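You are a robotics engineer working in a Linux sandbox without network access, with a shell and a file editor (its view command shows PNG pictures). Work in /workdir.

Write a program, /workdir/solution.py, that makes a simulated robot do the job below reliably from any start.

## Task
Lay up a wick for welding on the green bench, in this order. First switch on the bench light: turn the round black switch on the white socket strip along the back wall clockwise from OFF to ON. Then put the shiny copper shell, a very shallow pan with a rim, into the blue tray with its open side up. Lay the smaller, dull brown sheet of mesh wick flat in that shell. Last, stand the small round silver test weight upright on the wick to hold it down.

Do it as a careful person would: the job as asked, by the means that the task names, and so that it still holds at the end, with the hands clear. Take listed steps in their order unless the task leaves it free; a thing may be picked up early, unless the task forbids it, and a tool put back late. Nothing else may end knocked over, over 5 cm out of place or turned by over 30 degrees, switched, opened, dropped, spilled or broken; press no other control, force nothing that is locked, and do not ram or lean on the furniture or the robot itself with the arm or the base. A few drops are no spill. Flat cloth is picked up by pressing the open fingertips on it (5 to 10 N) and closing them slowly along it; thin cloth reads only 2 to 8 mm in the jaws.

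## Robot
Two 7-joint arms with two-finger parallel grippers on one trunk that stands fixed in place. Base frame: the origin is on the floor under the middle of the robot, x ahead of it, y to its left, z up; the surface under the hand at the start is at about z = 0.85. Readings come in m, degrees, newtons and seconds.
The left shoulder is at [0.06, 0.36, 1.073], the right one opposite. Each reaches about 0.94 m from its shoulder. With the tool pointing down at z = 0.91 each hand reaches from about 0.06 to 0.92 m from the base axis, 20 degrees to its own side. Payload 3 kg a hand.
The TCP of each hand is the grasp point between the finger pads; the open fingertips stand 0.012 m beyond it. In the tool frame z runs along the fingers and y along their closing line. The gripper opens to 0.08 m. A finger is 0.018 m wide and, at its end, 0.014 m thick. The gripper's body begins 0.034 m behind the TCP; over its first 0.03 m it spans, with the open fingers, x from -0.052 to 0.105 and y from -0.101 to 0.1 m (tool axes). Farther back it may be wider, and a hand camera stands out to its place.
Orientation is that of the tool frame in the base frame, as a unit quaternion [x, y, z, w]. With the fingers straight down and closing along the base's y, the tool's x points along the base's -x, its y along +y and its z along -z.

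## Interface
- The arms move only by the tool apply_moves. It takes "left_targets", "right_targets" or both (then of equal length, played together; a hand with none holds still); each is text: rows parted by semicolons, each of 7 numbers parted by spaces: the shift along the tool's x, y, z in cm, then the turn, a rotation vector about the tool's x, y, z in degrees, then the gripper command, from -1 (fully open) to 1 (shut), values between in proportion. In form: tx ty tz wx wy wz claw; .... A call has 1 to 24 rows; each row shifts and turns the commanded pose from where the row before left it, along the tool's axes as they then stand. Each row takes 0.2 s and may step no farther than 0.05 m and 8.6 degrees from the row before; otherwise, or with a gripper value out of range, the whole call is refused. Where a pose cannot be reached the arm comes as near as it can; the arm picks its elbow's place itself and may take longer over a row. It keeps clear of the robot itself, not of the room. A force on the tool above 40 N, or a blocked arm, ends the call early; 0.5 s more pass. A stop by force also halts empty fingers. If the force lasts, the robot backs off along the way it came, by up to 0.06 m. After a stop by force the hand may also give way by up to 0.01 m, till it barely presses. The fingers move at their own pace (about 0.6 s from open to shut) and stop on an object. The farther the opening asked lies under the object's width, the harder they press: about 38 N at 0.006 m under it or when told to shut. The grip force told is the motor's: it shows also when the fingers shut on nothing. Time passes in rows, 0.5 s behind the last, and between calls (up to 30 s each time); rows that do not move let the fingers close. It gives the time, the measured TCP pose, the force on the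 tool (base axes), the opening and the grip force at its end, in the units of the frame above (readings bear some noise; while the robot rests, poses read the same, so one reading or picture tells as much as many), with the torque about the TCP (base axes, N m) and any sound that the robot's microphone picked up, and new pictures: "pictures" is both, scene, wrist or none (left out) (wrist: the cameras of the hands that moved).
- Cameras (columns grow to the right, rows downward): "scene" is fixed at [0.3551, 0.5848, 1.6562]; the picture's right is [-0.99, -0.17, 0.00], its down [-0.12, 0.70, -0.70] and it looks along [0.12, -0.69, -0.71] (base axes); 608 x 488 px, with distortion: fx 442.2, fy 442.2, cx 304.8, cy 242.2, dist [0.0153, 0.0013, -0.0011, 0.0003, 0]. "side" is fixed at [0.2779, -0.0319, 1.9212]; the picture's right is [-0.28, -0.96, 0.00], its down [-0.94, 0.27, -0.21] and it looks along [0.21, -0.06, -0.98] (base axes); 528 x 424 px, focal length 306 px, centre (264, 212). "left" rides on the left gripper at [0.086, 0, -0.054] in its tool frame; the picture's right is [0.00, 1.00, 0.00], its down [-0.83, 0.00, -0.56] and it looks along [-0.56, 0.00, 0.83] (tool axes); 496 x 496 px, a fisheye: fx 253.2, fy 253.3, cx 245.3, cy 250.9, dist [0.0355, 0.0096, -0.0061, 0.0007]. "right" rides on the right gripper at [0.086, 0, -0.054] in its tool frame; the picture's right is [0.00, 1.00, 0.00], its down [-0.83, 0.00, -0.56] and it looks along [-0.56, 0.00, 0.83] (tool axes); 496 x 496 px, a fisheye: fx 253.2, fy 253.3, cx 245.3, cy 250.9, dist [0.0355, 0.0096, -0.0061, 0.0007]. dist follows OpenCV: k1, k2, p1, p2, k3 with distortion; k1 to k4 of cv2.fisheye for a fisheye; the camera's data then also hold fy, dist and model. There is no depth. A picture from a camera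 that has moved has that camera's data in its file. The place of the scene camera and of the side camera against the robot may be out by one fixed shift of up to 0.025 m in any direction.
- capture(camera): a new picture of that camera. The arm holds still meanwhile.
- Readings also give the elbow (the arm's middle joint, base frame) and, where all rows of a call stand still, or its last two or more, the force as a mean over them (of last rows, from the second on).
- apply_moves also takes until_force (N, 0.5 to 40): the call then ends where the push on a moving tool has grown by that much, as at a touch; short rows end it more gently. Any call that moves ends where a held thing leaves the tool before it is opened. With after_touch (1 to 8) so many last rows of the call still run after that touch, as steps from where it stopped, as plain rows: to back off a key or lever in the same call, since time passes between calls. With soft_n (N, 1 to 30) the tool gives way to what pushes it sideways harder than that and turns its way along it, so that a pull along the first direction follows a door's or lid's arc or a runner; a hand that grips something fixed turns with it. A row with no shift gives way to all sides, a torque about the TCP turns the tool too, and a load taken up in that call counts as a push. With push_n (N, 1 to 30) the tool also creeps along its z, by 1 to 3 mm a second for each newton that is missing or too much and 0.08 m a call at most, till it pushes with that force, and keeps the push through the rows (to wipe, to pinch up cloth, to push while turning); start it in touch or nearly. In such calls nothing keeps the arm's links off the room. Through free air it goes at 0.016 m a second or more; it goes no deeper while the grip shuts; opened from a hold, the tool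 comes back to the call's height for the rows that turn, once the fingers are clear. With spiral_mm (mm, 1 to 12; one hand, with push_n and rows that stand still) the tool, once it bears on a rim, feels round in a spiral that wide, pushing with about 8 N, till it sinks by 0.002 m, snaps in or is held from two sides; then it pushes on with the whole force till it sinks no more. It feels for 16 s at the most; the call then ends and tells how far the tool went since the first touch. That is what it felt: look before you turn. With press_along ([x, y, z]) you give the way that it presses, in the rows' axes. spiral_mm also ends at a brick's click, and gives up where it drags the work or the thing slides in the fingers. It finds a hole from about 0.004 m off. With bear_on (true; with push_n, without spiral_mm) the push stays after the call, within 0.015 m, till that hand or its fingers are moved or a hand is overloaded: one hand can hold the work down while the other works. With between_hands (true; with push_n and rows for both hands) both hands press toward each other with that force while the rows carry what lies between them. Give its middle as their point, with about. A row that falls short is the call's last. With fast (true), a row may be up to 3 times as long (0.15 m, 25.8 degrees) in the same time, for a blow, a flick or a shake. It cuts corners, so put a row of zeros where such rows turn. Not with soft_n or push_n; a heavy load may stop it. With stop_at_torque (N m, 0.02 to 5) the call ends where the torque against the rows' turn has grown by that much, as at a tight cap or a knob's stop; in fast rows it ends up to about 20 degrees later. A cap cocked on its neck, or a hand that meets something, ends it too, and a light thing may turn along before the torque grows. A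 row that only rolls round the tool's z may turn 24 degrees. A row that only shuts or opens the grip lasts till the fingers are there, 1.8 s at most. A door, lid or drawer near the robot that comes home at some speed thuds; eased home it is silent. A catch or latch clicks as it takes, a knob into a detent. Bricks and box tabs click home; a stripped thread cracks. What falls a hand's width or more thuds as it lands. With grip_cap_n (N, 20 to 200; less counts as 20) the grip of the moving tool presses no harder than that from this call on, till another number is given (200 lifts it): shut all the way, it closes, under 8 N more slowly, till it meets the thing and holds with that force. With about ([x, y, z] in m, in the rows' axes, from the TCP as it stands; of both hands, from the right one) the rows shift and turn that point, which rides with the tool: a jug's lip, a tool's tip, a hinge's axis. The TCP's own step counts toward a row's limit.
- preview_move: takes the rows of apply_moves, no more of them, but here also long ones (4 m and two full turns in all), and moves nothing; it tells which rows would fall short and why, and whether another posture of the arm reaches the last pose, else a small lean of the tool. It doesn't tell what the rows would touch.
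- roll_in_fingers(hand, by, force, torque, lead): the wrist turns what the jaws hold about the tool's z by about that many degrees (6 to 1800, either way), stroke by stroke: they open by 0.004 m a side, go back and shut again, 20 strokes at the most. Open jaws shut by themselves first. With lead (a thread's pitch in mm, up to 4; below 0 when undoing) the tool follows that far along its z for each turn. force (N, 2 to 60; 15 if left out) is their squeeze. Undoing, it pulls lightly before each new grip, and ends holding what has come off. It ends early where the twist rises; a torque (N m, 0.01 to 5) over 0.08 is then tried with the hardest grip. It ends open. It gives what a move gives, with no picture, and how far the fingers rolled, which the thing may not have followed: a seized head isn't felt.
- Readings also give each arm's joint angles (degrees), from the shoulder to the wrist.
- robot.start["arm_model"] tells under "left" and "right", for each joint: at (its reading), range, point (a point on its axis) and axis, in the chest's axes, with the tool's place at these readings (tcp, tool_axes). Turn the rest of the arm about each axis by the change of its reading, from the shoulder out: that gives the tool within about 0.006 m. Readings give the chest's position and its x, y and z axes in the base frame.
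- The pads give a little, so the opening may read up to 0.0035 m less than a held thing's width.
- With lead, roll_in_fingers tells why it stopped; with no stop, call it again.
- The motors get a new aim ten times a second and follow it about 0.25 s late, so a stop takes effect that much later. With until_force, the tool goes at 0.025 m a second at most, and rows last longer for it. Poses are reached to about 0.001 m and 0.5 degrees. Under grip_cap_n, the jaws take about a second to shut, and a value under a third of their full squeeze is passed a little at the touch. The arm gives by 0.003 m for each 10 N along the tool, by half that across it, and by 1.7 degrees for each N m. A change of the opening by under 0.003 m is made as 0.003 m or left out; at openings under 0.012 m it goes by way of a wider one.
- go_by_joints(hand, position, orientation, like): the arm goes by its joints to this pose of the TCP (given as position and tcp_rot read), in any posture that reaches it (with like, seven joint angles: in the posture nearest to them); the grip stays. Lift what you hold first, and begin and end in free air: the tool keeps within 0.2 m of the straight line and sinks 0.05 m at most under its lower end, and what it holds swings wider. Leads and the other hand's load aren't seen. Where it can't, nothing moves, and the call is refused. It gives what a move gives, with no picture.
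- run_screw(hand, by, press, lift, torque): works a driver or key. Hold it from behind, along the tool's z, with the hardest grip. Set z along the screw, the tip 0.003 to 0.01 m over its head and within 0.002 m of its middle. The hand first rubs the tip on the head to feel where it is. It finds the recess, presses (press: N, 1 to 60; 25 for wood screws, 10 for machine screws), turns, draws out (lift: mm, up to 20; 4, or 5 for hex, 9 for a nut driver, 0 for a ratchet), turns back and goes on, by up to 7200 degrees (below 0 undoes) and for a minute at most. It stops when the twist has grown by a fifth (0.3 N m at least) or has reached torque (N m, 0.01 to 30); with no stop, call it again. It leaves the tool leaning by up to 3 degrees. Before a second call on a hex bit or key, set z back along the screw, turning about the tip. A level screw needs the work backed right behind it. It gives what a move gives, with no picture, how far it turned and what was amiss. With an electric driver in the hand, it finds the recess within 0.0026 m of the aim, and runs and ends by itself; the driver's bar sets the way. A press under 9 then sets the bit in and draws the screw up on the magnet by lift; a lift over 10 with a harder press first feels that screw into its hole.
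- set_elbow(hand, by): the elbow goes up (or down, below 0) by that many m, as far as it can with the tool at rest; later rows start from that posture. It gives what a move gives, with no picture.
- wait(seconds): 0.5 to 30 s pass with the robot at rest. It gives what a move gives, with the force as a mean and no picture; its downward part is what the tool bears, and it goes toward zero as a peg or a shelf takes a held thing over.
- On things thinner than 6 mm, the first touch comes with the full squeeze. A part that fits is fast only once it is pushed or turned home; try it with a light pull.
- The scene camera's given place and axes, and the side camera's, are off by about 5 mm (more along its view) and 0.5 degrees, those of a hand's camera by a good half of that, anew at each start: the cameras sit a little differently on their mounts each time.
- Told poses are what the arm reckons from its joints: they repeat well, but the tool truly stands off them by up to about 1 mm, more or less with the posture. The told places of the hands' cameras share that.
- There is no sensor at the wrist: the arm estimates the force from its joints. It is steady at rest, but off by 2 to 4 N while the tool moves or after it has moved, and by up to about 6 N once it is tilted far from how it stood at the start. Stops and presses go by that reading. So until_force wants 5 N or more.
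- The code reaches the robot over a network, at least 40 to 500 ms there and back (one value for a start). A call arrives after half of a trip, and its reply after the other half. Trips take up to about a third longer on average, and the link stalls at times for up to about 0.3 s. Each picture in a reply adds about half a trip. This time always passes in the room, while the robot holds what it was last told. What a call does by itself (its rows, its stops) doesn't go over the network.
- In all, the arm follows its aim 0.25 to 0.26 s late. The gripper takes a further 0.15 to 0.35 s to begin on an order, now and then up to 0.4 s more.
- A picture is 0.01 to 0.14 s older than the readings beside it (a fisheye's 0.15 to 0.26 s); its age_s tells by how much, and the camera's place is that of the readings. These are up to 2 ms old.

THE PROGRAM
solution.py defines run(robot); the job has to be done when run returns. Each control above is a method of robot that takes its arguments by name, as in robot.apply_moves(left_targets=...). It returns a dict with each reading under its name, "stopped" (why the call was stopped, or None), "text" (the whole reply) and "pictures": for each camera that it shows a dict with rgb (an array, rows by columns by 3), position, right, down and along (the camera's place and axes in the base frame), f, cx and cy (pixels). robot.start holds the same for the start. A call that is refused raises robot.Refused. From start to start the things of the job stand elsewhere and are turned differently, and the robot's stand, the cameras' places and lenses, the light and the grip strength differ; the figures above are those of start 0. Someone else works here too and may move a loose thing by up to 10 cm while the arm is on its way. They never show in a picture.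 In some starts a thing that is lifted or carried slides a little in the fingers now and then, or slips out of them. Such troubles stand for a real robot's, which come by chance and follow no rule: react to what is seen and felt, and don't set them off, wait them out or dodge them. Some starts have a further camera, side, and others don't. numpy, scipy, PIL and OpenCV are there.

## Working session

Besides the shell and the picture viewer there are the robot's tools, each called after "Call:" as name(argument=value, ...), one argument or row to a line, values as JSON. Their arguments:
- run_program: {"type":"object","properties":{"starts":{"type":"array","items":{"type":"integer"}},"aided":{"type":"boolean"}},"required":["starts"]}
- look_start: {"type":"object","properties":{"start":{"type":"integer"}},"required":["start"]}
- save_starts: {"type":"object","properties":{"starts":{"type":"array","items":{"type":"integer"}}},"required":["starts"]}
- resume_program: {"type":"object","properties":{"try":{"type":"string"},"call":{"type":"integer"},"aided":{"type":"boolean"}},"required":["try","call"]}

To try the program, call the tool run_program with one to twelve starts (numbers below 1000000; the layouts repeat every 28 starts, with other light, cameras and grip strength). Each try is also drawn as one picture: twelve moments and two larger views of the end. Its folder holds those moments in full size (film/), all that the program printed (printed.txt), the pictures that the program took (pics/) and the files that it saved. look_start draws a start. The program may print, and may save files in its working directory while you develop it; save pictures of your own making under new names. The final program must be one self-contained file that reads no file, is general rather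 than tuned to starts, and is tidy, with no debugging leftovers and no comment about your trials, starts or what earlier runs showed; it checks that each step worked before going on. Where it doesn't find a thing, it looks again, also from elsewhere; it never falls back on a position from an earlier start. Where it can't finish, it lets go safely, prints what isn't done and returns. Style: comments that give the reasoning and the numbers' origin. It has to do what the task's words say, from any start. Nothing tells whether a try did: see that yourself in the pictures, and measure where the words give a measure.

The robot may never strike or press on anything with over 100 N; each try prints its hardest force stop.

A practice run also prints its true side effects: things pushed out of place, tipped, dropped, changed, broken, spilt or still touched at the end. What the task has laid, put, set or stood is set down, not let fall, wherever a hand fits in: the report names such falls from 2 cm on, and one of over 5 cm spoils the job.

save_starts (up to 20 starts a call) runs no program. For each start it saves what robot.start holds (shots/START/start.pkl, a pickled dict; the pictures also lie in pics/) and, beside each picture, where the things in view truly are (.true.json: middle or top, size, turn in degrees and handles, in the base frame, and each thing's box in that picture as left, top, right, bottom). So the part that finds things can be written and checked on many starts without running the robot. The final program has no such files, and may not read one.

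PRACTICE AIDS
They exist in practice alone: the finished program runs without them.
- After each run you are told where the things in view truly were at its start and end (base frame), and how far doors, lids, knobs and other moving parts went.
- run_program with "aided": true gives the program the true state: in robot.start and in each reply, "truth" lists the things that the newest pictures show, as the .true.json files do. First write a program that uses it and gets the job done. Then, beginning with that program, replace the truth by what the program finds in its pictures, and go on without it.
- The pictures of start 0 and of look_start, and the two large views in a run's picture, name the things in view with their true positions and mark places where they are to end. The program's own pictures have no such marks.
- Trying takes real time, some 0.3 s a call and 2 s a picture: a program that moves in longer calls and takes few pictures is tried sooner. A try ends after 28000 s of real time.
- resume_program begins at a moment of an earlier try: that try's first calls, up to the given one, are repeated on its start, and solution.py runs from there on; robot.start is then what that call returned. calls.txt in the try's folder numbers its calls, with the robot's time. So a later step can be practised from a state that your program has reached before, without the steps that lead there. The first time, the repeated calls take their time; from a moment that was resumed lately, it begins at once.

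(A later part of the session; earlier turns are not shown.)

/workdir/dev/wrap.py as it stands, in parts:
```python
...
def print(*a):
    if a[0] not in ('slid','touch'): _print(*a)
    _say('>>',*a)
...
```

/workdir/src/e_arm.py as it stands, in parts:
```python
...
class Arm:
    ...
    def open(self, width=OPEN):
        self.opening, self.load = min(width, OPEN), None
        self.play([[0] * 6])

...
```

```bash
cd /workdir && cat > dev/tr.py <<'E'
import sys,re
run,a,b=sys.argv[1],int(sys.argv[2]),int(sys.argv[3]); n=0; full=len(sys.argv)>4
for l in open(f'/workdir/runs/{run}/trace.txt'):
    m=re.match(r'  \[(\d+)\]',l)
    if m: n=int(m[1])
    if a<=n<=b and (full or not l.startswith('        fit')):
        l=re.sub(r'\s+',' ',l.strip()).replace('[ ','[')
        if not full: l=re.sub(r'(\d\.\d\d\d)\d',r'\1',l)
        print(l[:150])
E
python dev/tr.py 024_start2 89 140 | grep -v "confirm\|find tray"
```

```text
[89] 153 apply l [0.539 0.296 0.948] F[-1 0 -2] w0.055 q[24 -1 -16 139 0 41 -39]
[90] 154 apply l [0.539 0.296 0.948] F[-1 0 -2] w0.038 q[24 -1 -16 139 0 41 -39]
>> With the weight: dropped
[91] 156 apply l [0.580 0.253 0.934] F[-1 0 0] w0.080 q[26 8 -14 130 3 42 -37]
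[92] 157 apply l [0.580 0.253 0.934] F[-1 0 0] w0.080 q[26 8 -14 130 3 42 -37]
find weight 0.58 [0.559 0.245 0.854 ] 0.0 err [-5.6 10. ] z6.0 y-48.0 tilt90
update_on_shell False
next_action ##### step weight: weight None
[93] 159 apply l [0.579 0.254 1.100] F[-2 0 -1] w0.080 q[25 -4 -13 119 -1 66 -34]
[94] 160 go_by r [0.310 -0.540 1.220] F[1 -1 -1] w0.080 q[-34 -45 -1 136 -1 89 -15]
[95] 162 go_by l [0.559 0.245 1.119] F[0 0 0] w0.080 q[2 -8 10 120 2 68 42]
[96] 164 apply l [0.558 0.244 0.974] F[-1 -1 1] w0.056 q[2 1 11 132 0 46 43]
[97] 165 apply l [0.558 0.244 0.974] F[-1 -1 0] w0.056 q[2 1 11 132 0 46 43]
find weight 0.91 [0.566 0.235 0.854 ] 318.0 err [1.4 0. ] z6.0 y-90.0 tilt90 LYING
>> With the weight: the weight isn't where it was seen
[98] 166 apply l [0.618 0.265 0.934] F[-2 -1 -1] w0.080 q[1 14 9 123 -3 44 42]
[99] 167 apply l [0.618 0.265 0.934] F[-2 0 -2] w0.080 q[1 13 9 123 -3 44 42]
find weight 0.90 [0.564 0.235 0.854 ] 318.0 err [-0.6 0. ] z6.0 y-90.0 tilt90 LYING
update_on_shell False
next_action ##### step weight: weight None
[100] 170 apply l [0.619 0.265 1.099] F[0 0 -2] w0.080 q[1 2 9 112 0 66 40]
[101] 170 go_by r [0.310 -0.54 1.220] F[1 -3 -1] w0.080 q[-34 -45 -1 136 -1 89 -15]
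[102] 175 go_by l [0.564 0.234 1.119] F[1 0 -2] w0.080 q[6 -7 8 119 1 67 -119]
[103] 177 apply l [0.563 0.234 0.974] F[-1 1 0] w0.056 q[6 2 8 131 0 47 -118]
[104] 178 apply l [0.563 0.234 0.974] F[-1 1 0] w0.056 q[6 2 8 131 0 47 -118]
find weight 0.41
>> With the weight: the weight isn't where it was seen
[105] 179 apply l [0.524 0.190 0.934] F[0 1 0] w0.080 q[9 3 11 137 -1 40 -111]
[106] 180 apply l [0.524 0.190 0.934] F[0 1 0] w0.080 q[9 3 11 137 0 40 -111]
find weight 0.84 [0.563 0.235 0.854 ] 318.0 err [-1.6 0. ] z6.0 y-90.0 tilt90 LYING
next_action ##### step wick: weight None
[107] 182 apply l [0.522 0.190 1.099] F[-1 0 -1] w0.080 q[10 -11 10 126 2 64 -113]
[108] 186 go_by l [0.309 0.540 1.219] F[2 -1 -2] w0.080 q[-35 -45 -1 137 0 88 -15]
>> With the weight: a move of the right arm was refused: it found no way there; nothing moved
[109] 187 go_by l [0.31 0.54 1.219] F[1 -1 -1] w0.080 q[-34 -45 -1 137 -1 88 -15]
>> Looking for the weight: a move of the right arm was refused: it found no way there; nothing moved
[110] 188 go_by l [0.309 0.54 1.219] F[1 -1 -1] w0.080 q[-34 -45 -1 137 -1 88 -15]
>> Looking for the weight: a move of the right arm was refused: it found no way there; nothing moved
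[111] 188 go_by l [0.309 0.54 1.219] F[2 -1 -1] w0.080 q[-34 -45 -1 137 -1 88 -15]
[112] 192 go_by r [0.551 0.186 1.12 ] F[1 -2 -1] w0.080 q[50 38 -3 56 2 86 67]
[113] 194 apply r [0.553 0.186 0.935] F[1 -1 0] w0.080 q[50 42 -3 77 2 61 67]
[114] 195 apply r [0.552 0.185 0.935 ] F[1 -1 -1] w0.080 q[50 42 -3 77 2 61 67]
find weight 0.85 [0.569 0.237 0.854 ] 318.0 err [4.4 2. ] z6.0 y-90.0 tilt90 LYING
update_on_shell True [0. 1. 3.5] err [-1.4 0.1] z0.5 y0.2 tilt0
[115] 197 apply r [0.55 0.184 0.934] F[2 -2 -2] w0.080 q[50 41 -3 78 2 60 67]
[116] 198 apply r [0.550 0.184 0.934] F[3 -2 -2] w0.080 q[50 41 -3 78 2 60 67]
find wick 0.52
update_on_shell True [0. 1. 3.5] err [-1.4 -0.1] z0.5 y0.2 tilt0
next_action ##### step weight: weight None
[117] 202 apply r [0.550 0.185 1.099] F[0 0 -2] w0.080 q[50 36 -2 62 2 82 67]
[118] 206 go_by r [0.309 -0.539 1.220] F[2 -2 0] w0.080 q[-34 -45 -1 137 -1 88 -15]
[119] 208 go_by l [0.568 0.236 1.119] F[-1 0 1] w0.080 q[-2 -6 15 118 2 68 60]
[120] 210 apply l [0.569 0.237 0.974] F[-1 0 2] w0.056 q[-1 3 15 130 -1 47 62]
[121] 211 apply l [0.569 0.237 0.974] F[-1 0 2] w0.056 q[-1 3 15 130 -1 47 62]
find weight 0.91 [0.564 0.236 0.854 ] 318.0 err [-0.6 1. ] z6.0 y-90.0 tilt90 LYING
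[122] 212 apply l [0.564 0.236 0.974] F[-1 1 1] w0.056 q[-1 3 15 131 -1 47 62]
[123] 213 apply l [0.564 0.235 0.914] F[0 0 -1] w0.056 q[0 9 14 133 -4 38 65]
[124] 214 apply l [0.564 0.235 0.914] F[0 0 -1] w0.056 q[0 9 14 133 -4 38 65]
[125] 216 apply l [0.565 0.236 0.873] F[1 1 0] w0.056 q[0 14 13 134 -5 32 65]
[126] 217 apply l [0.564 0.236 0.873] F[0 0 0] w0.044 q[0 14 13 134 -6 32 66]
[127] 221 apply l [0.291 0.059 0.912] F[1 0 -2] w0.044 q[22 -14 33 159 14 34 89]
aim [-0.7 0. -20. ]
[128] 225 apply l [0.291 0.059 0.869] F[0 0 -1] w0.044 q[19 -5 35 160 7 24 94] stopped in row 17 (left hand): the force on the tool changed by as much
[129] 226 apply l [0.291 0.059 0.869] F[0 0 1] w0.054 q[19 -5 35 160 7 24 94]
[130] 227 apply l [0.291 0.059 0.889] F[-2 -1 -2] w0.054 q[21 -9 34 160 11 29 91]
[131] 228 apply l [0.291 0.059 0.935] F[-1 -1 -3] w0.054 q[23 -18 32 158 16 38 88]
[132] 230 apply l [0.333 0.102 0.935] F[-2 0 -2] w0.080 q[19 -18 26 159 13 38 80]
[133] 230 apply l [0.333 0.101 0.935] F[-2 0 -2] w0.080 q[19 -18 27 159 13 38 80]
find weight 0.87 [0.285 0.053 0.85 ] 318.0 err [-0.8 -0.3] z4.0 y-89.0 tilt90 LYING
update_on_shell False
next_action ##### step weight: weight None
[134] 232 apply l [0.333 0.101 1.099] F[1 -1 -1] w0.080 q[20 -34 21 145 12 68 79]
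[135] 235 go_by l [0.310 0.540 1.220] F[-1 -2 -1] w0.080 q[-34 -45 -1 137 0 88 -15]
[136] 239 go_by r [0.283 0.055 1.119] F[2 -2 -2] w0.080 q[58 -15 3 128 1 67 -77]
[137] 240 apply r [0.284 0.054 0.970] F[0 -2 -2] w0.056 q[57 -5 5 140 0 44 -77]
[138] 241 apply r [0.284 0.054 0.970] F[0 -1 -2] w0.056 q[57 -5 5 140 0 44 -77]
find weight 0.79 [0.282 0.056 0.85 ] 318.0 err [-3.8 2.7] z4.0 y-89.0 tilt90 LYING
[139] 242 apply r [0.280 0.058 0.970] F[2 -4 -1] w0.056 q[57 -4 5 140 0 44 -76]
[140] 243 apply r [0.280 0.057 0.91 ] F[1 -1 -1] w0.056 q[57 3 5 142 0 35 -76]
```

```bash
cd /workdir && python dev/tr.py 024_start2 106 106 f;  python dev/tr.py 024_start2 141 156 | grep -v "confirm\|find tray"; echo ...; python dev/tr.py 024_start2 171 200 | grep -v "confirm\|find tray\|go_by"
```

```text
[106] 180 apply l [0.5243 0.1906 0.9349] F[0 1 0] w0.0800 q[9 3 11 137 0 40 -111]
fit tray [0.95 0.75 0.85 1. ] err [-1.3 1.2] z0.0 y0.2 tilt0
confirm tray True err [-1.3 1.2] z0.0 y0.2 tilt0
fit shell [1. 0.3 0.95 1. ] err [0.6 0.4] z0.0 y0.6 tilt0
confirm shell True err [0.6 0.4] z0.0 y0.6 tilt0
find weight 0.84 [0.5634 0.235 0.854 ] 318.0 err [-1.6 0. ] z6.0 y-90.0 tilt90 LYING
next_action ##### step wick: weight None
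[141] 244 apply r [0.280 0.057 0.909] F[2 -1 0] w0.056 q[57 3 5 142 0 35 -76]
[142] 246 apply r [0.280 0.058 0.870] F[1 -1 0] w0.056 q[57 8 5 143 -2 28 -75]
[143] 248 apply r [0.281 0.057 0.87 ] F[3 -1 -2] w0.056 q[44 9 14 143 41 31 -115]
[144] 249 apply r [0.282 0.057 0.869] F[3 -1 -2] w0.029 q[44 9 14 143 41 31 -115]
[145] 250 apply r [0.281 0.055 0.884] F[1 -2 -4] w0.029 q[44 6 14 143 39 33 -114]
[146] 252 apply r [0.278 0.061 0.883] F[1 -3 -3] w0.029 q[73 19 4 126 -45 71 -32]
[147] 255 apply r [0.276 0.060 0.875 ] F[1 -1 -1] w0.029 q[73 20 4 126 -45 70 -31]
[148] 256 apply r [0.276 0.060 0.875 ] F[1 -2 2] w0.056 q[73 20 4 126 -45 70 -31]
[149] 258 apply r [0.277 0.060 0.934] F[2 -1 -2] w0.056 q[58 0 4 142 0 39 -76]
[150] 259 apply r [0.235 0.098 0.935 ] F[2 -1 -2] w0.080 q[62 2 8 138 -1 40 -68]
[151] 260 apply r [0.235 0.098 0.935 ] F[2 -1 -2] w0.080 q[61 2 8 138 0 39 -69]
find weight 0.91 [0.273 0.062 0.85 ] 0.0 err [-0.4 0. ] z0.0 y64.0 tilt0
update_on_shell False
next_action ##### step weight: weight None
[152] 262 apply r [0.235 0.097 1.100] F[2 0 -2] w0.080 q[60 -11 8 127 2 64 -70]
[153] 266 go_by r [0.309 -0.539 1.220] F[4 -2 -1] w0.080 q[-34 -45 -1 136 -1 89 -15]
[154] 269 go_by l [0.273 0.061 1.119] F[0 0 -1] w0.080 q[53 -34 2 144 1 70 9]
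[155] 270 apply l [0.274 0.062 0.970] F[-1 0 1] w0.056 q[52 -23 3 159 2 44 8]
[156] 271 apply l [0.274 0.062 0.970] F[-1 0 0] w0.056 q[52 -23 3 159 2 44 8]
find weight 0.74 [0.271 0.063 0.85 ] 0.0 err [-2.4 1. ] z0.0 y64.0 tilt0
...
[171] 295 apply l [0.474 0.132 0.950] F[-1 -1 -2] w0.038 q[36 -2 -7 141 0 41 -18]
>> With the weight: dropped
[172] 297 apply l [0.515 0.088 0.935 ] F[0 2 -2] w0.080 q[37 8 -6 130 1 42 -17]
[173] 298 apply l [0.515 0.088 0.935 ] F[0 2 -2] w0.080 q[37 8 -6 130 1 42 -17]
find weight 0.82 [0.470 0.106 0.854 ] 120.0 err [-0.5 -2.8] z6.0 y86.0 tilt90 LYING
next_action ##### step wick: weight None
[174] 300 apply l [0.515 0.089 1.1 ] F[-1 -1 -2] w0.080 q[36 -4 -5 119 0 65 -16]
[177] 308 apply r [0.473 0.101 0.974] F[2 -2 -2] w0.056 q[47 18 1 109 0 53 -71]
[178] 308 apply r [0.473 0.101 0.974] F[1 -3 -2] w0.056 q[47 18 1 109 -1 53 -71]
find weight 0.70 [0.474 0.100 0.854 ] 0.0 err [3.5 -8.8] z6.0 y-34.0 tilt90
>> With the weight: the weight isn't where it was seen
[179] 310 apply r [0.444 0.152 0.935] F[1 -2 -1] w0.080 q[50 24 3 106 -1 50 -66]
[180] 311 apply r [0.444 0.152 0.935 ] F[2 0 0] w0.080 q[50 24 3 106 -1 50 -66]
find weight 0.86 [0.468 0.111 0.854 ] 120.0 err [-2.5 2.2] z6.0 y86.0 tilt90 LYING
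[181] 313 apply r [0.463 0.256 0.935] F[2 -3 -2] w0.080 q[54 42 4 77 -3 62 -62]
[182] 313 apply r [0.463 0.257 0.934] F[1 -2 -1] w0.080 q[54 42 4 77 -3 61 -62]
find wick 0.53
update_on_shell True [0.5 0.5 3.5] err [0.1 -0.4] z0.5 y-0.7 tilt0
next_action ##### step weight: weight None
[183] 318 apply r [0.464 0.257 1.099] F[1 -2 -3] w0.080 q[53 38 6 60 -4 83 -62]
[186] 326 apply l [0.471 0.107 0.974] F[-1 0 0] w0.056 q[35 -3 -3 138 0 45 -28]
[187] 326 apply l [0.471 0.107 0.974] F[0 0 -1] w0.056 q[35 -3 -3 138 0 45 -28]
find weight 0.81 [0.470 0.104 0.854 ] 120.0 err [-0.5 -4.8] z6.0 y86.0 tilt90 LYING
[188] 328 apply l [0.473 0.099 0.973] F[0 1 -2] w0.056 q[35 -2 -3 137 0 45 -27]
[189] 328 apply l [0.473 0.099 0.914] F[0 0 1] w0.056 q[35 4 -2 139 0 37 -28]
[190] 329 apply l [0.473 0.099 0.914] F[0 0 1] w0.056 q[35 4 -2 139 0 36 -28]
[191] 332 apply l [0.472 0.100 0.873] F[0 0 2] w0.056 q[34 10 -2 140 1 30 -28]
[192] 337 apply l [0.472 0.1 0.874 ] F[-1 0 3] w0.033 q[34 10 -2 140 0 30 -28]
[193] 339 apply l [0.472 0.099 0.880] F[0 0 2] w0.034 q[34 9 -2 140 0 31 -28]
[194] 340 apply l [0.472 0.099 0.880] F[0 0 0] w0.056 q[34 9 -2 140 0 31 -28]
>> With the weight: the jaws didn't close on the weight
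[195] 341 apply l [0.472 0.099 0.899] F[-1 0 -3] w0.056 q[34 6 -2 140 0 34 -28]
[196] 342 apply l [0.472 0.100 0.935] F[-1 -1 -2] w0.056 q[34 2 -2 139 0 39 -28]
[197] 343 apply l [0.500 0.052 0.935] F[-1 2 0] w0.080 q[36 9 0 129 0 42 -25]
[198] 344 apply l [0.500 0.052 0.935] F[0 1 0] w0.080 q[35 9 0 129 0 42 -25]
find weight 0.86 [0.478 0.106 0.854 ] 120.0 err [0.5 -1.8] z0.0 y-90.0 tilt90 LYING
update_on_shell False
next_action ##### step weight: weight None
>> With the weight: there is no room to get at the weight
[199] 346 apply l [0.509 0.054 0.934] F[-1 1 0] w0.080 q[35 10 -1 128 0 42 -26]
[200] 346 apply l [0.509 0.054 0.934] F[-1 1 0] w0.080 q[35 10 -1 128 0 42 -26]
find weight 0.86 [0.477 0.107 0.854 ] 120.0 err [-0.5 -0.8] z0.0 y-90.0 tilt90 LYING
update_on_shell False
next_action ##### step weight: weight None
>> With the weight: there is no room to get at the weight
```

```bash
cd /workdir/dev && cat t48.py | head -20; python t48.py 024_start2:92,104,106,143,172,180 2>&1 | tail -3
```

```text
from off import *
ims=[]
for spec in sys.argv[1:]:
    run,idx=spec.split(':'); idx=[int(i) for i in idx.split(',')]
    for e,a,v in views('../runs/'+run,idx):
        im=np.uint8(v.rgb).copy(); cv2.putText(im,f"{run} {e['i']}",(3,14),0,0.5,(255,255,0),1); ims.append(im)
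        b=a.position+P.plan_grid((-0.008,-0.004),(0.008,0.004),0.002,P.TIP)@a.axes.T
        if a.width<0.02: print(run,e['i'],np.nanmean(v.sample(v.maps['copper'],b)),np.nanmean(v.sample(v.red,b)),v.sample(v.rgb,b).mean((0,1)),np.nanmean(v.sample(v.maps['blue'],b)))
mont(ims,4,'m.png',float(0.9))
```

View /workdir/dev/m.png

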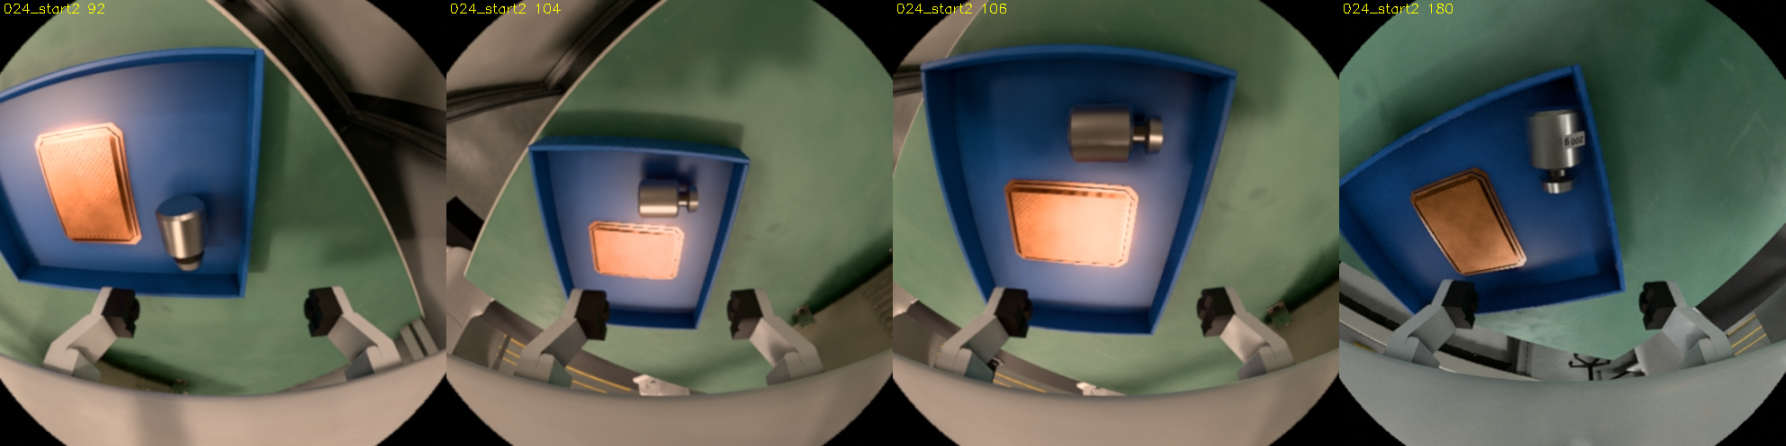

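```bash
cd /workdir && python dev/tr.py 024_start5 102 330 | grep -v "confirm\|find tray\|go_by\|w0.080 q" | grep -v "^\[" | head -70
```

```text
>> With the weight: dropped
find shell 0.96 [0.494 0.120 0.854 ] 153.4 err [-1.2 0.3] z0.0 y0.4 tilt0
find weight 0.87 [0.543 0.063 0.854 ] 84.0 err [0.1 1.1] z5.0 y-86.0 tilt90 LYING
next_action ##### step wick: weight None
find weight 0.79 [0.540 0.058 0.854 ] 78.0 err [-2.9 -3.9] z5.0 y88.0 tilt90 LYING
>> With the weight: the jaws didn't close on the weight
find weight 0.79 [0.536 0.062 0.854 ] 78.0 err [-2.9 -1.9] z5.0 y-90.0 tilt90 LYING
find shell 0.93 [0.481 0.119 0.854 ] 156.7 err [-1.5 -0.1] z0.0 y-0.3 tilt0
find wick 0.56
update_on_shell True [-2.1 1.4 3.5] err [-2.1 0.8] z0.5 y0.7 tilt0
next_action ##### step wick: weight None
find weight 0.88 [0.539 0.062 0.854 ] 84.0 err [0.1 -1.9] z5.0 y-84.0 tilt90 LYING
aim [-0.2 0. -20. ]
find weight 0.87 [0.368 -0.110 0.85 ] 48.0 err [-1.7 -1.3] z5.0 y-90.0 tilt90 LYING
find wick 0.53
update_on_shell True [-2.6 1.4 3.5] err [-2. -0.4] z0.5 y-1.3 tilt0
next_action ##### step wick: wick (array([0.481, 0.118, 0.854 ]), np.float64(156.743326852705))
find wick 0.53
update_on_shell True [0. 0. 3.5] err [-1.5 -0.4] z0.5 y-2.3 tilt0
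next_action ##### step weight: weight None
find weight 0.78 [0.365 -0.112 0.85 ] 48.0 err [-4.7 -3.3] z5.0 y-90.0 tilt90 LYING
find weight 0.87 [0.356 -0.121 0.85 ] 0.0 err [-1. 1.] z0.0 y24.0 tilt0
update_on_shell False
next_action ##### step weight: weight None
find weight 0.75 [0.354 -0.122 0.85 ] 0.0 err [-3. 0.] z0.0 y24.0 tilt0
>> With the weight: dropped
find weight 0.79 [0.467 0.100 0.858] 0.0 err [-2.3 0.5] z0.8 y17.0 tilt0
update_on_shell False
next_action ##### step weight: weight None
find weight 0.74 [0.467 0.099 0.858] 0.0 err [-2.3 -0.5] z0.8 y17.0 tilt0
>> With the weight: dropped
find weight 0.86 [0.521 0.050 0.854 ] 174.0 err [-1.9 -1.9] z6.0 y87.0 tilt90 LYING
update_on_shell False
next_action ##### step weight: weight None
>> With the weight: there is no room to get at the weight
find weight 0.83 [0.523 0.051 0.854 ] 174.0 err [0.1 -0.9] z6.0 y87.0 tilt90 LYING
update_on_shell False
next_action ##### step weight: weight None
>> With the weight: there is no room to get at the weight
find weight 0.82 [0.524 0.051 0.854 ] 174.0 err [1.1 -0.9] z6.0 y87.0 tilt90 LYING
update_on_shell False
next_action ##### step weight: weight None
find weight 0.68 [0.533 0.053 0.854 ] 0.0 err [10.1 1.1] z6.0 y-87.0 tilt90
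>> With the weight: the weight isn't where it was seen
find weight 0.85 [0.520 0.054 0.854 ] 174.0 err [-2.9 2.1] z6.0 y87.0 tilt90 LYING
update_on_shell False
next_action ##### step weight: weight None
find weight 0.80 [0.526 0.051 0.854 ] 174.0 err [3.1 -0.9] z6.0 y87.0 tilt90 LYING
aim [-4.8 0. -20. ]
find weight 0.85 [0.290 0.167 0.85 ] 318.0 err [-2.5 1.9] z6.0 y86.0 tilt90 LYING
update_on_shell False
next_action ##### step weight: weight None
find weight 0.81 [0.289 0.170 0.85 ] 324.0 err [-3.5 4.9] z6.0 y-88.0 tilt90 LYING
find weight 0.89 [0.313 0.169 0.85 ] 330.0 err [-0.8 1.3] z4.0 y87.0 tilt90 LYING
update_on_shell False
next_action ##### step weight: weight None
find weight 0.91 [0.313 0.169 0.85 ] 330.0 err [-0.8 1.3] z4.0 y87.0 tilt90 LYING
aim [-0.4 0. -20. ]
find weight 0.90 [0.29 0.170 0.85 ] 336.0 err [-1. 0.8] z3.0 y89.0 tilt90 LYING
update_on_shell False
next_action ##### step weight: weight None
find weight 0.83 [0.288 0.172 0.85 ] 336.0 err [-3. 2.8] z3.0 y89.0 tilt90 LYING
find weight 0.87 [0.306 0.162 0.85 ] 336.0 err [-0.7 1. ] z4.0 y-87.0 tilt90 LYING
update_on_shell False
next_action ##### step weight: weight None
find weight 0.82 [0.303 0.164 0.85 ] 330.0 err [-3.7 3. ] z4.0 y87.0 tilt90 LYING
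find weight 0.86 [0.289 0.171 0.85 ] 0.0 err [0.5 0.4] z0.0 y6.0 tilt0
update_on_shell False
next_action ##### step weight: weight None
find weight 0.74 [0.287 0.170 0.85 ] 0.0 err [-1.5 -0.6] z0.0 y6.0 tilt0
```

```bash
cd /workdir && grep -n "find weight 0.81 \[0.289\|find weight 0.83 \[0.288\|find weight 0.82 \[0.303" runs/024_start5/trace.txt | cut -c1-60; python dev/tr.py 024_start5 248 262 f| grep "^\["; python dev/tr.py 024_start5 280 308 f| grep "^\[" | grep -v "w0.0800"
```

```text
417:      find weight 0.81 [0.2895 0.1709 0.85  ] 324.0 err 
472:      find weight 0.83 [0.288  0.1728 0.85  ] 336.0 err 
496:      find weight 0.82 [0.3033 0.164  0.85  ] 330.0 err 
[248] 456 apply r [0.2889 0.1709 0.8856] F[3 1 -3] w0.0296 q[26 25 37 124 13 34 -93]
[249] 458 apply r [0.2866 0.1734 0.8836] F[4 1 -4] w0.0296 q[60 26 14 112 -37 58 -46] right hand out of reach, approached as far as the arm can: row 7
[250] 461 apply r [0.2867 0.1734 0.8835] F[4 1 -4] w0.0296 q[60 26 14 112 -37 58 -46]
[251] 462 apply r [0.2867 0.1735 0.8837] F[3 1 -1] w0.0556 q[60 26 14 112 -37 58 -46]
[252] 464 apply r [0.2868 0.173 0.935 ] F[2 1 -1] w0.0556 q[44 16 23 120 -9 46 -71]
[253] 465 apply r [0.2396 0.2079 0.9347] F[5 1 0] w0.0796 q[49 19 24 116 -11 47 -64]
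[254] 466 apply r [0.2396 0.2079 0.9349] F[4 3 -1] w0.0796 q[49 19 24 116 -11 47 -64]
[255] 469 apply r [0.2407 0.2071 1.1002] F[3 0 -2] w0.0796 q[46 8 28 105 -4 68 -69]
[256] 470 go_by l [0.3103 0.5399 1.2204] F[-2 -1 1] w0.0800 q[-34 -45 -1 137 -1 88 -15]
[257] 472 go_by r [0.3137 0.1699 1.1194] F[4 2 -2] w0.0796 q[60 5 5 105 -1 70 5]
[258] 474 apply r [0.3131 0.1688 0.9709] F[3 1 0] w0.0556 q[62 13 2 117 -1 50 5]
[259] 475 apply r [0.3126 0.1691 0.9708] F[2 1 0] w0.0556 q[62 13 2 117 -1 50 5]
[260] 476 apply r [0.3131 0.1704 0.9099] F[2 2 1] w0.0556 q[62 19 3 119 -1 42 6]
[261] 477 apply r [0.313 0.1702 0.91 ] F[2 2 1] w0.0556 q[62 19 3 119 -1 42 6]
[262] 480 apply r [0.3134 0.1697 0.8697] F[2 1 -1] w0.0556 q[62 23 3 120 -2 37 5]
[280] 509 apply r [0.2862 0.1738 0.9092] F[2 2 2] w0.0560 q[64 18 3 120 -2 42 -88]
[281] 512 apply r [0.2863 0.174 0.8697] F[3 1 1] w0.0560 q[63 22 4 121 -2 36 -88]
[282] 513 apply r [0.2881 0.174 0.8701] F[2 2 -3] w0.0560 q[50 24 13 119 25 42 -113]
[283] 514 apply r [0.2882 0.1739 0.8699] F[2 2 -2] w0.0296 q[50 24 13 119 25 42 -113]
[284] 515 apply r [0.2875 0.1725 0.8838] F[3 2 -3] w0.0296 q[49 22 14 119 25 44 -113]
[285] 517 apply r [0.2853 0.1751 0.8837] F[3 1 -2] w0.0296 q[79 23 -6 117 -32 48 -59] right hand out of reach, approached as far as the arm can: row 7
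[286] 520 apply r [0.2852 0.1751 0.8838] F[4 1 -2] w0.0296 q[79 23 -6 117 -32 48 -59]
[287] 521 apply r [0.2852 0.1752 0.8839] F[4 0 -1] w0.0556 q[79 23 -6 117 -32 48 -59]
[288] 524 apply r [0.2847 0.175 0.9352] F[3 1 -4] w0.0556 q[64 15 3 120 -2 45 -88]
[289] 525 apply r [0.2324 0.1981 0.9349] F[3 1 -1] w0.0796 q[70 16 3 119 -2 45 -82]
[290] 526 apply r [0.2316 0.1983 0.9351] F[4 0 -1] w0.0796 q[70 16 3 119 -1 45 -82]
[291] 527 apply r [0.3043 0.1629 0.9696] F[2 1 -1] w0.0556 q[63 12 2 119 0 49 -91]
[292] 528 apply r [0.3044 0.1628 0.9692] F[2 2 -1] w0.0556 q[64 12 1 119 0 49 -91]
[293] 529 apply r [0.302 0.1646 0.9694] F[3 0 0] w0.0556 q[64 12 1 119 0 49 -85]
[294] 530 apply r [0.3014 0.1653 0.9098] F[3 1 0] w0.0556 q[64 18 2 121 -1 41 -84]
[295] 531 apply r [0.3014 0.1652 0.91 ] F[3 1 0] w0.0556 q[64 18 2 121 -1 41 -84]
[296] 534 apply r [0.3015 0.1654 0.8698] F[5 0 0] w0.0556 q[65 22 0 121 0 37 -85]
[297] 535 apply r [0.3029 0.1644 0.8698] F[3 2 1] w0.0556 q[48 23 13 121 27 40 -112]
[298] 537 apply r [0.3033 0.1643 0.8698] F[2 3 1] w0.0292 q[48 23 13 121 27 40 -112]
[299] 538 apply r [0.3033 0.1644 0.8844] F[0 0 -2] w0.0292 q[48 21 13 121 26 41 -110]
[300] 540 apply r [0.2996 0.1668 0.8835] F[5 1 -2] w0.0292 q[81 24 -10 116 -32 52 -55] right hand out of reach, approached as far as the arm can: row 
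[301] 543 apply r [0.2996 0.1666 0.8833] F[5 1 -2] w0.0292 q[81 24 -10 116 -32 52 -55]
[302] 544 apply r [0.2995 0.1667 0.8834] F[4 2 0] w0.0562 q[82 24 -10 116 -32 51 -55]
[303] 546 apply r [0.2986 0.1674 0.9354] F[1 1 -3] w0.0562 q[66 15 0 120 0 45 -85]
```

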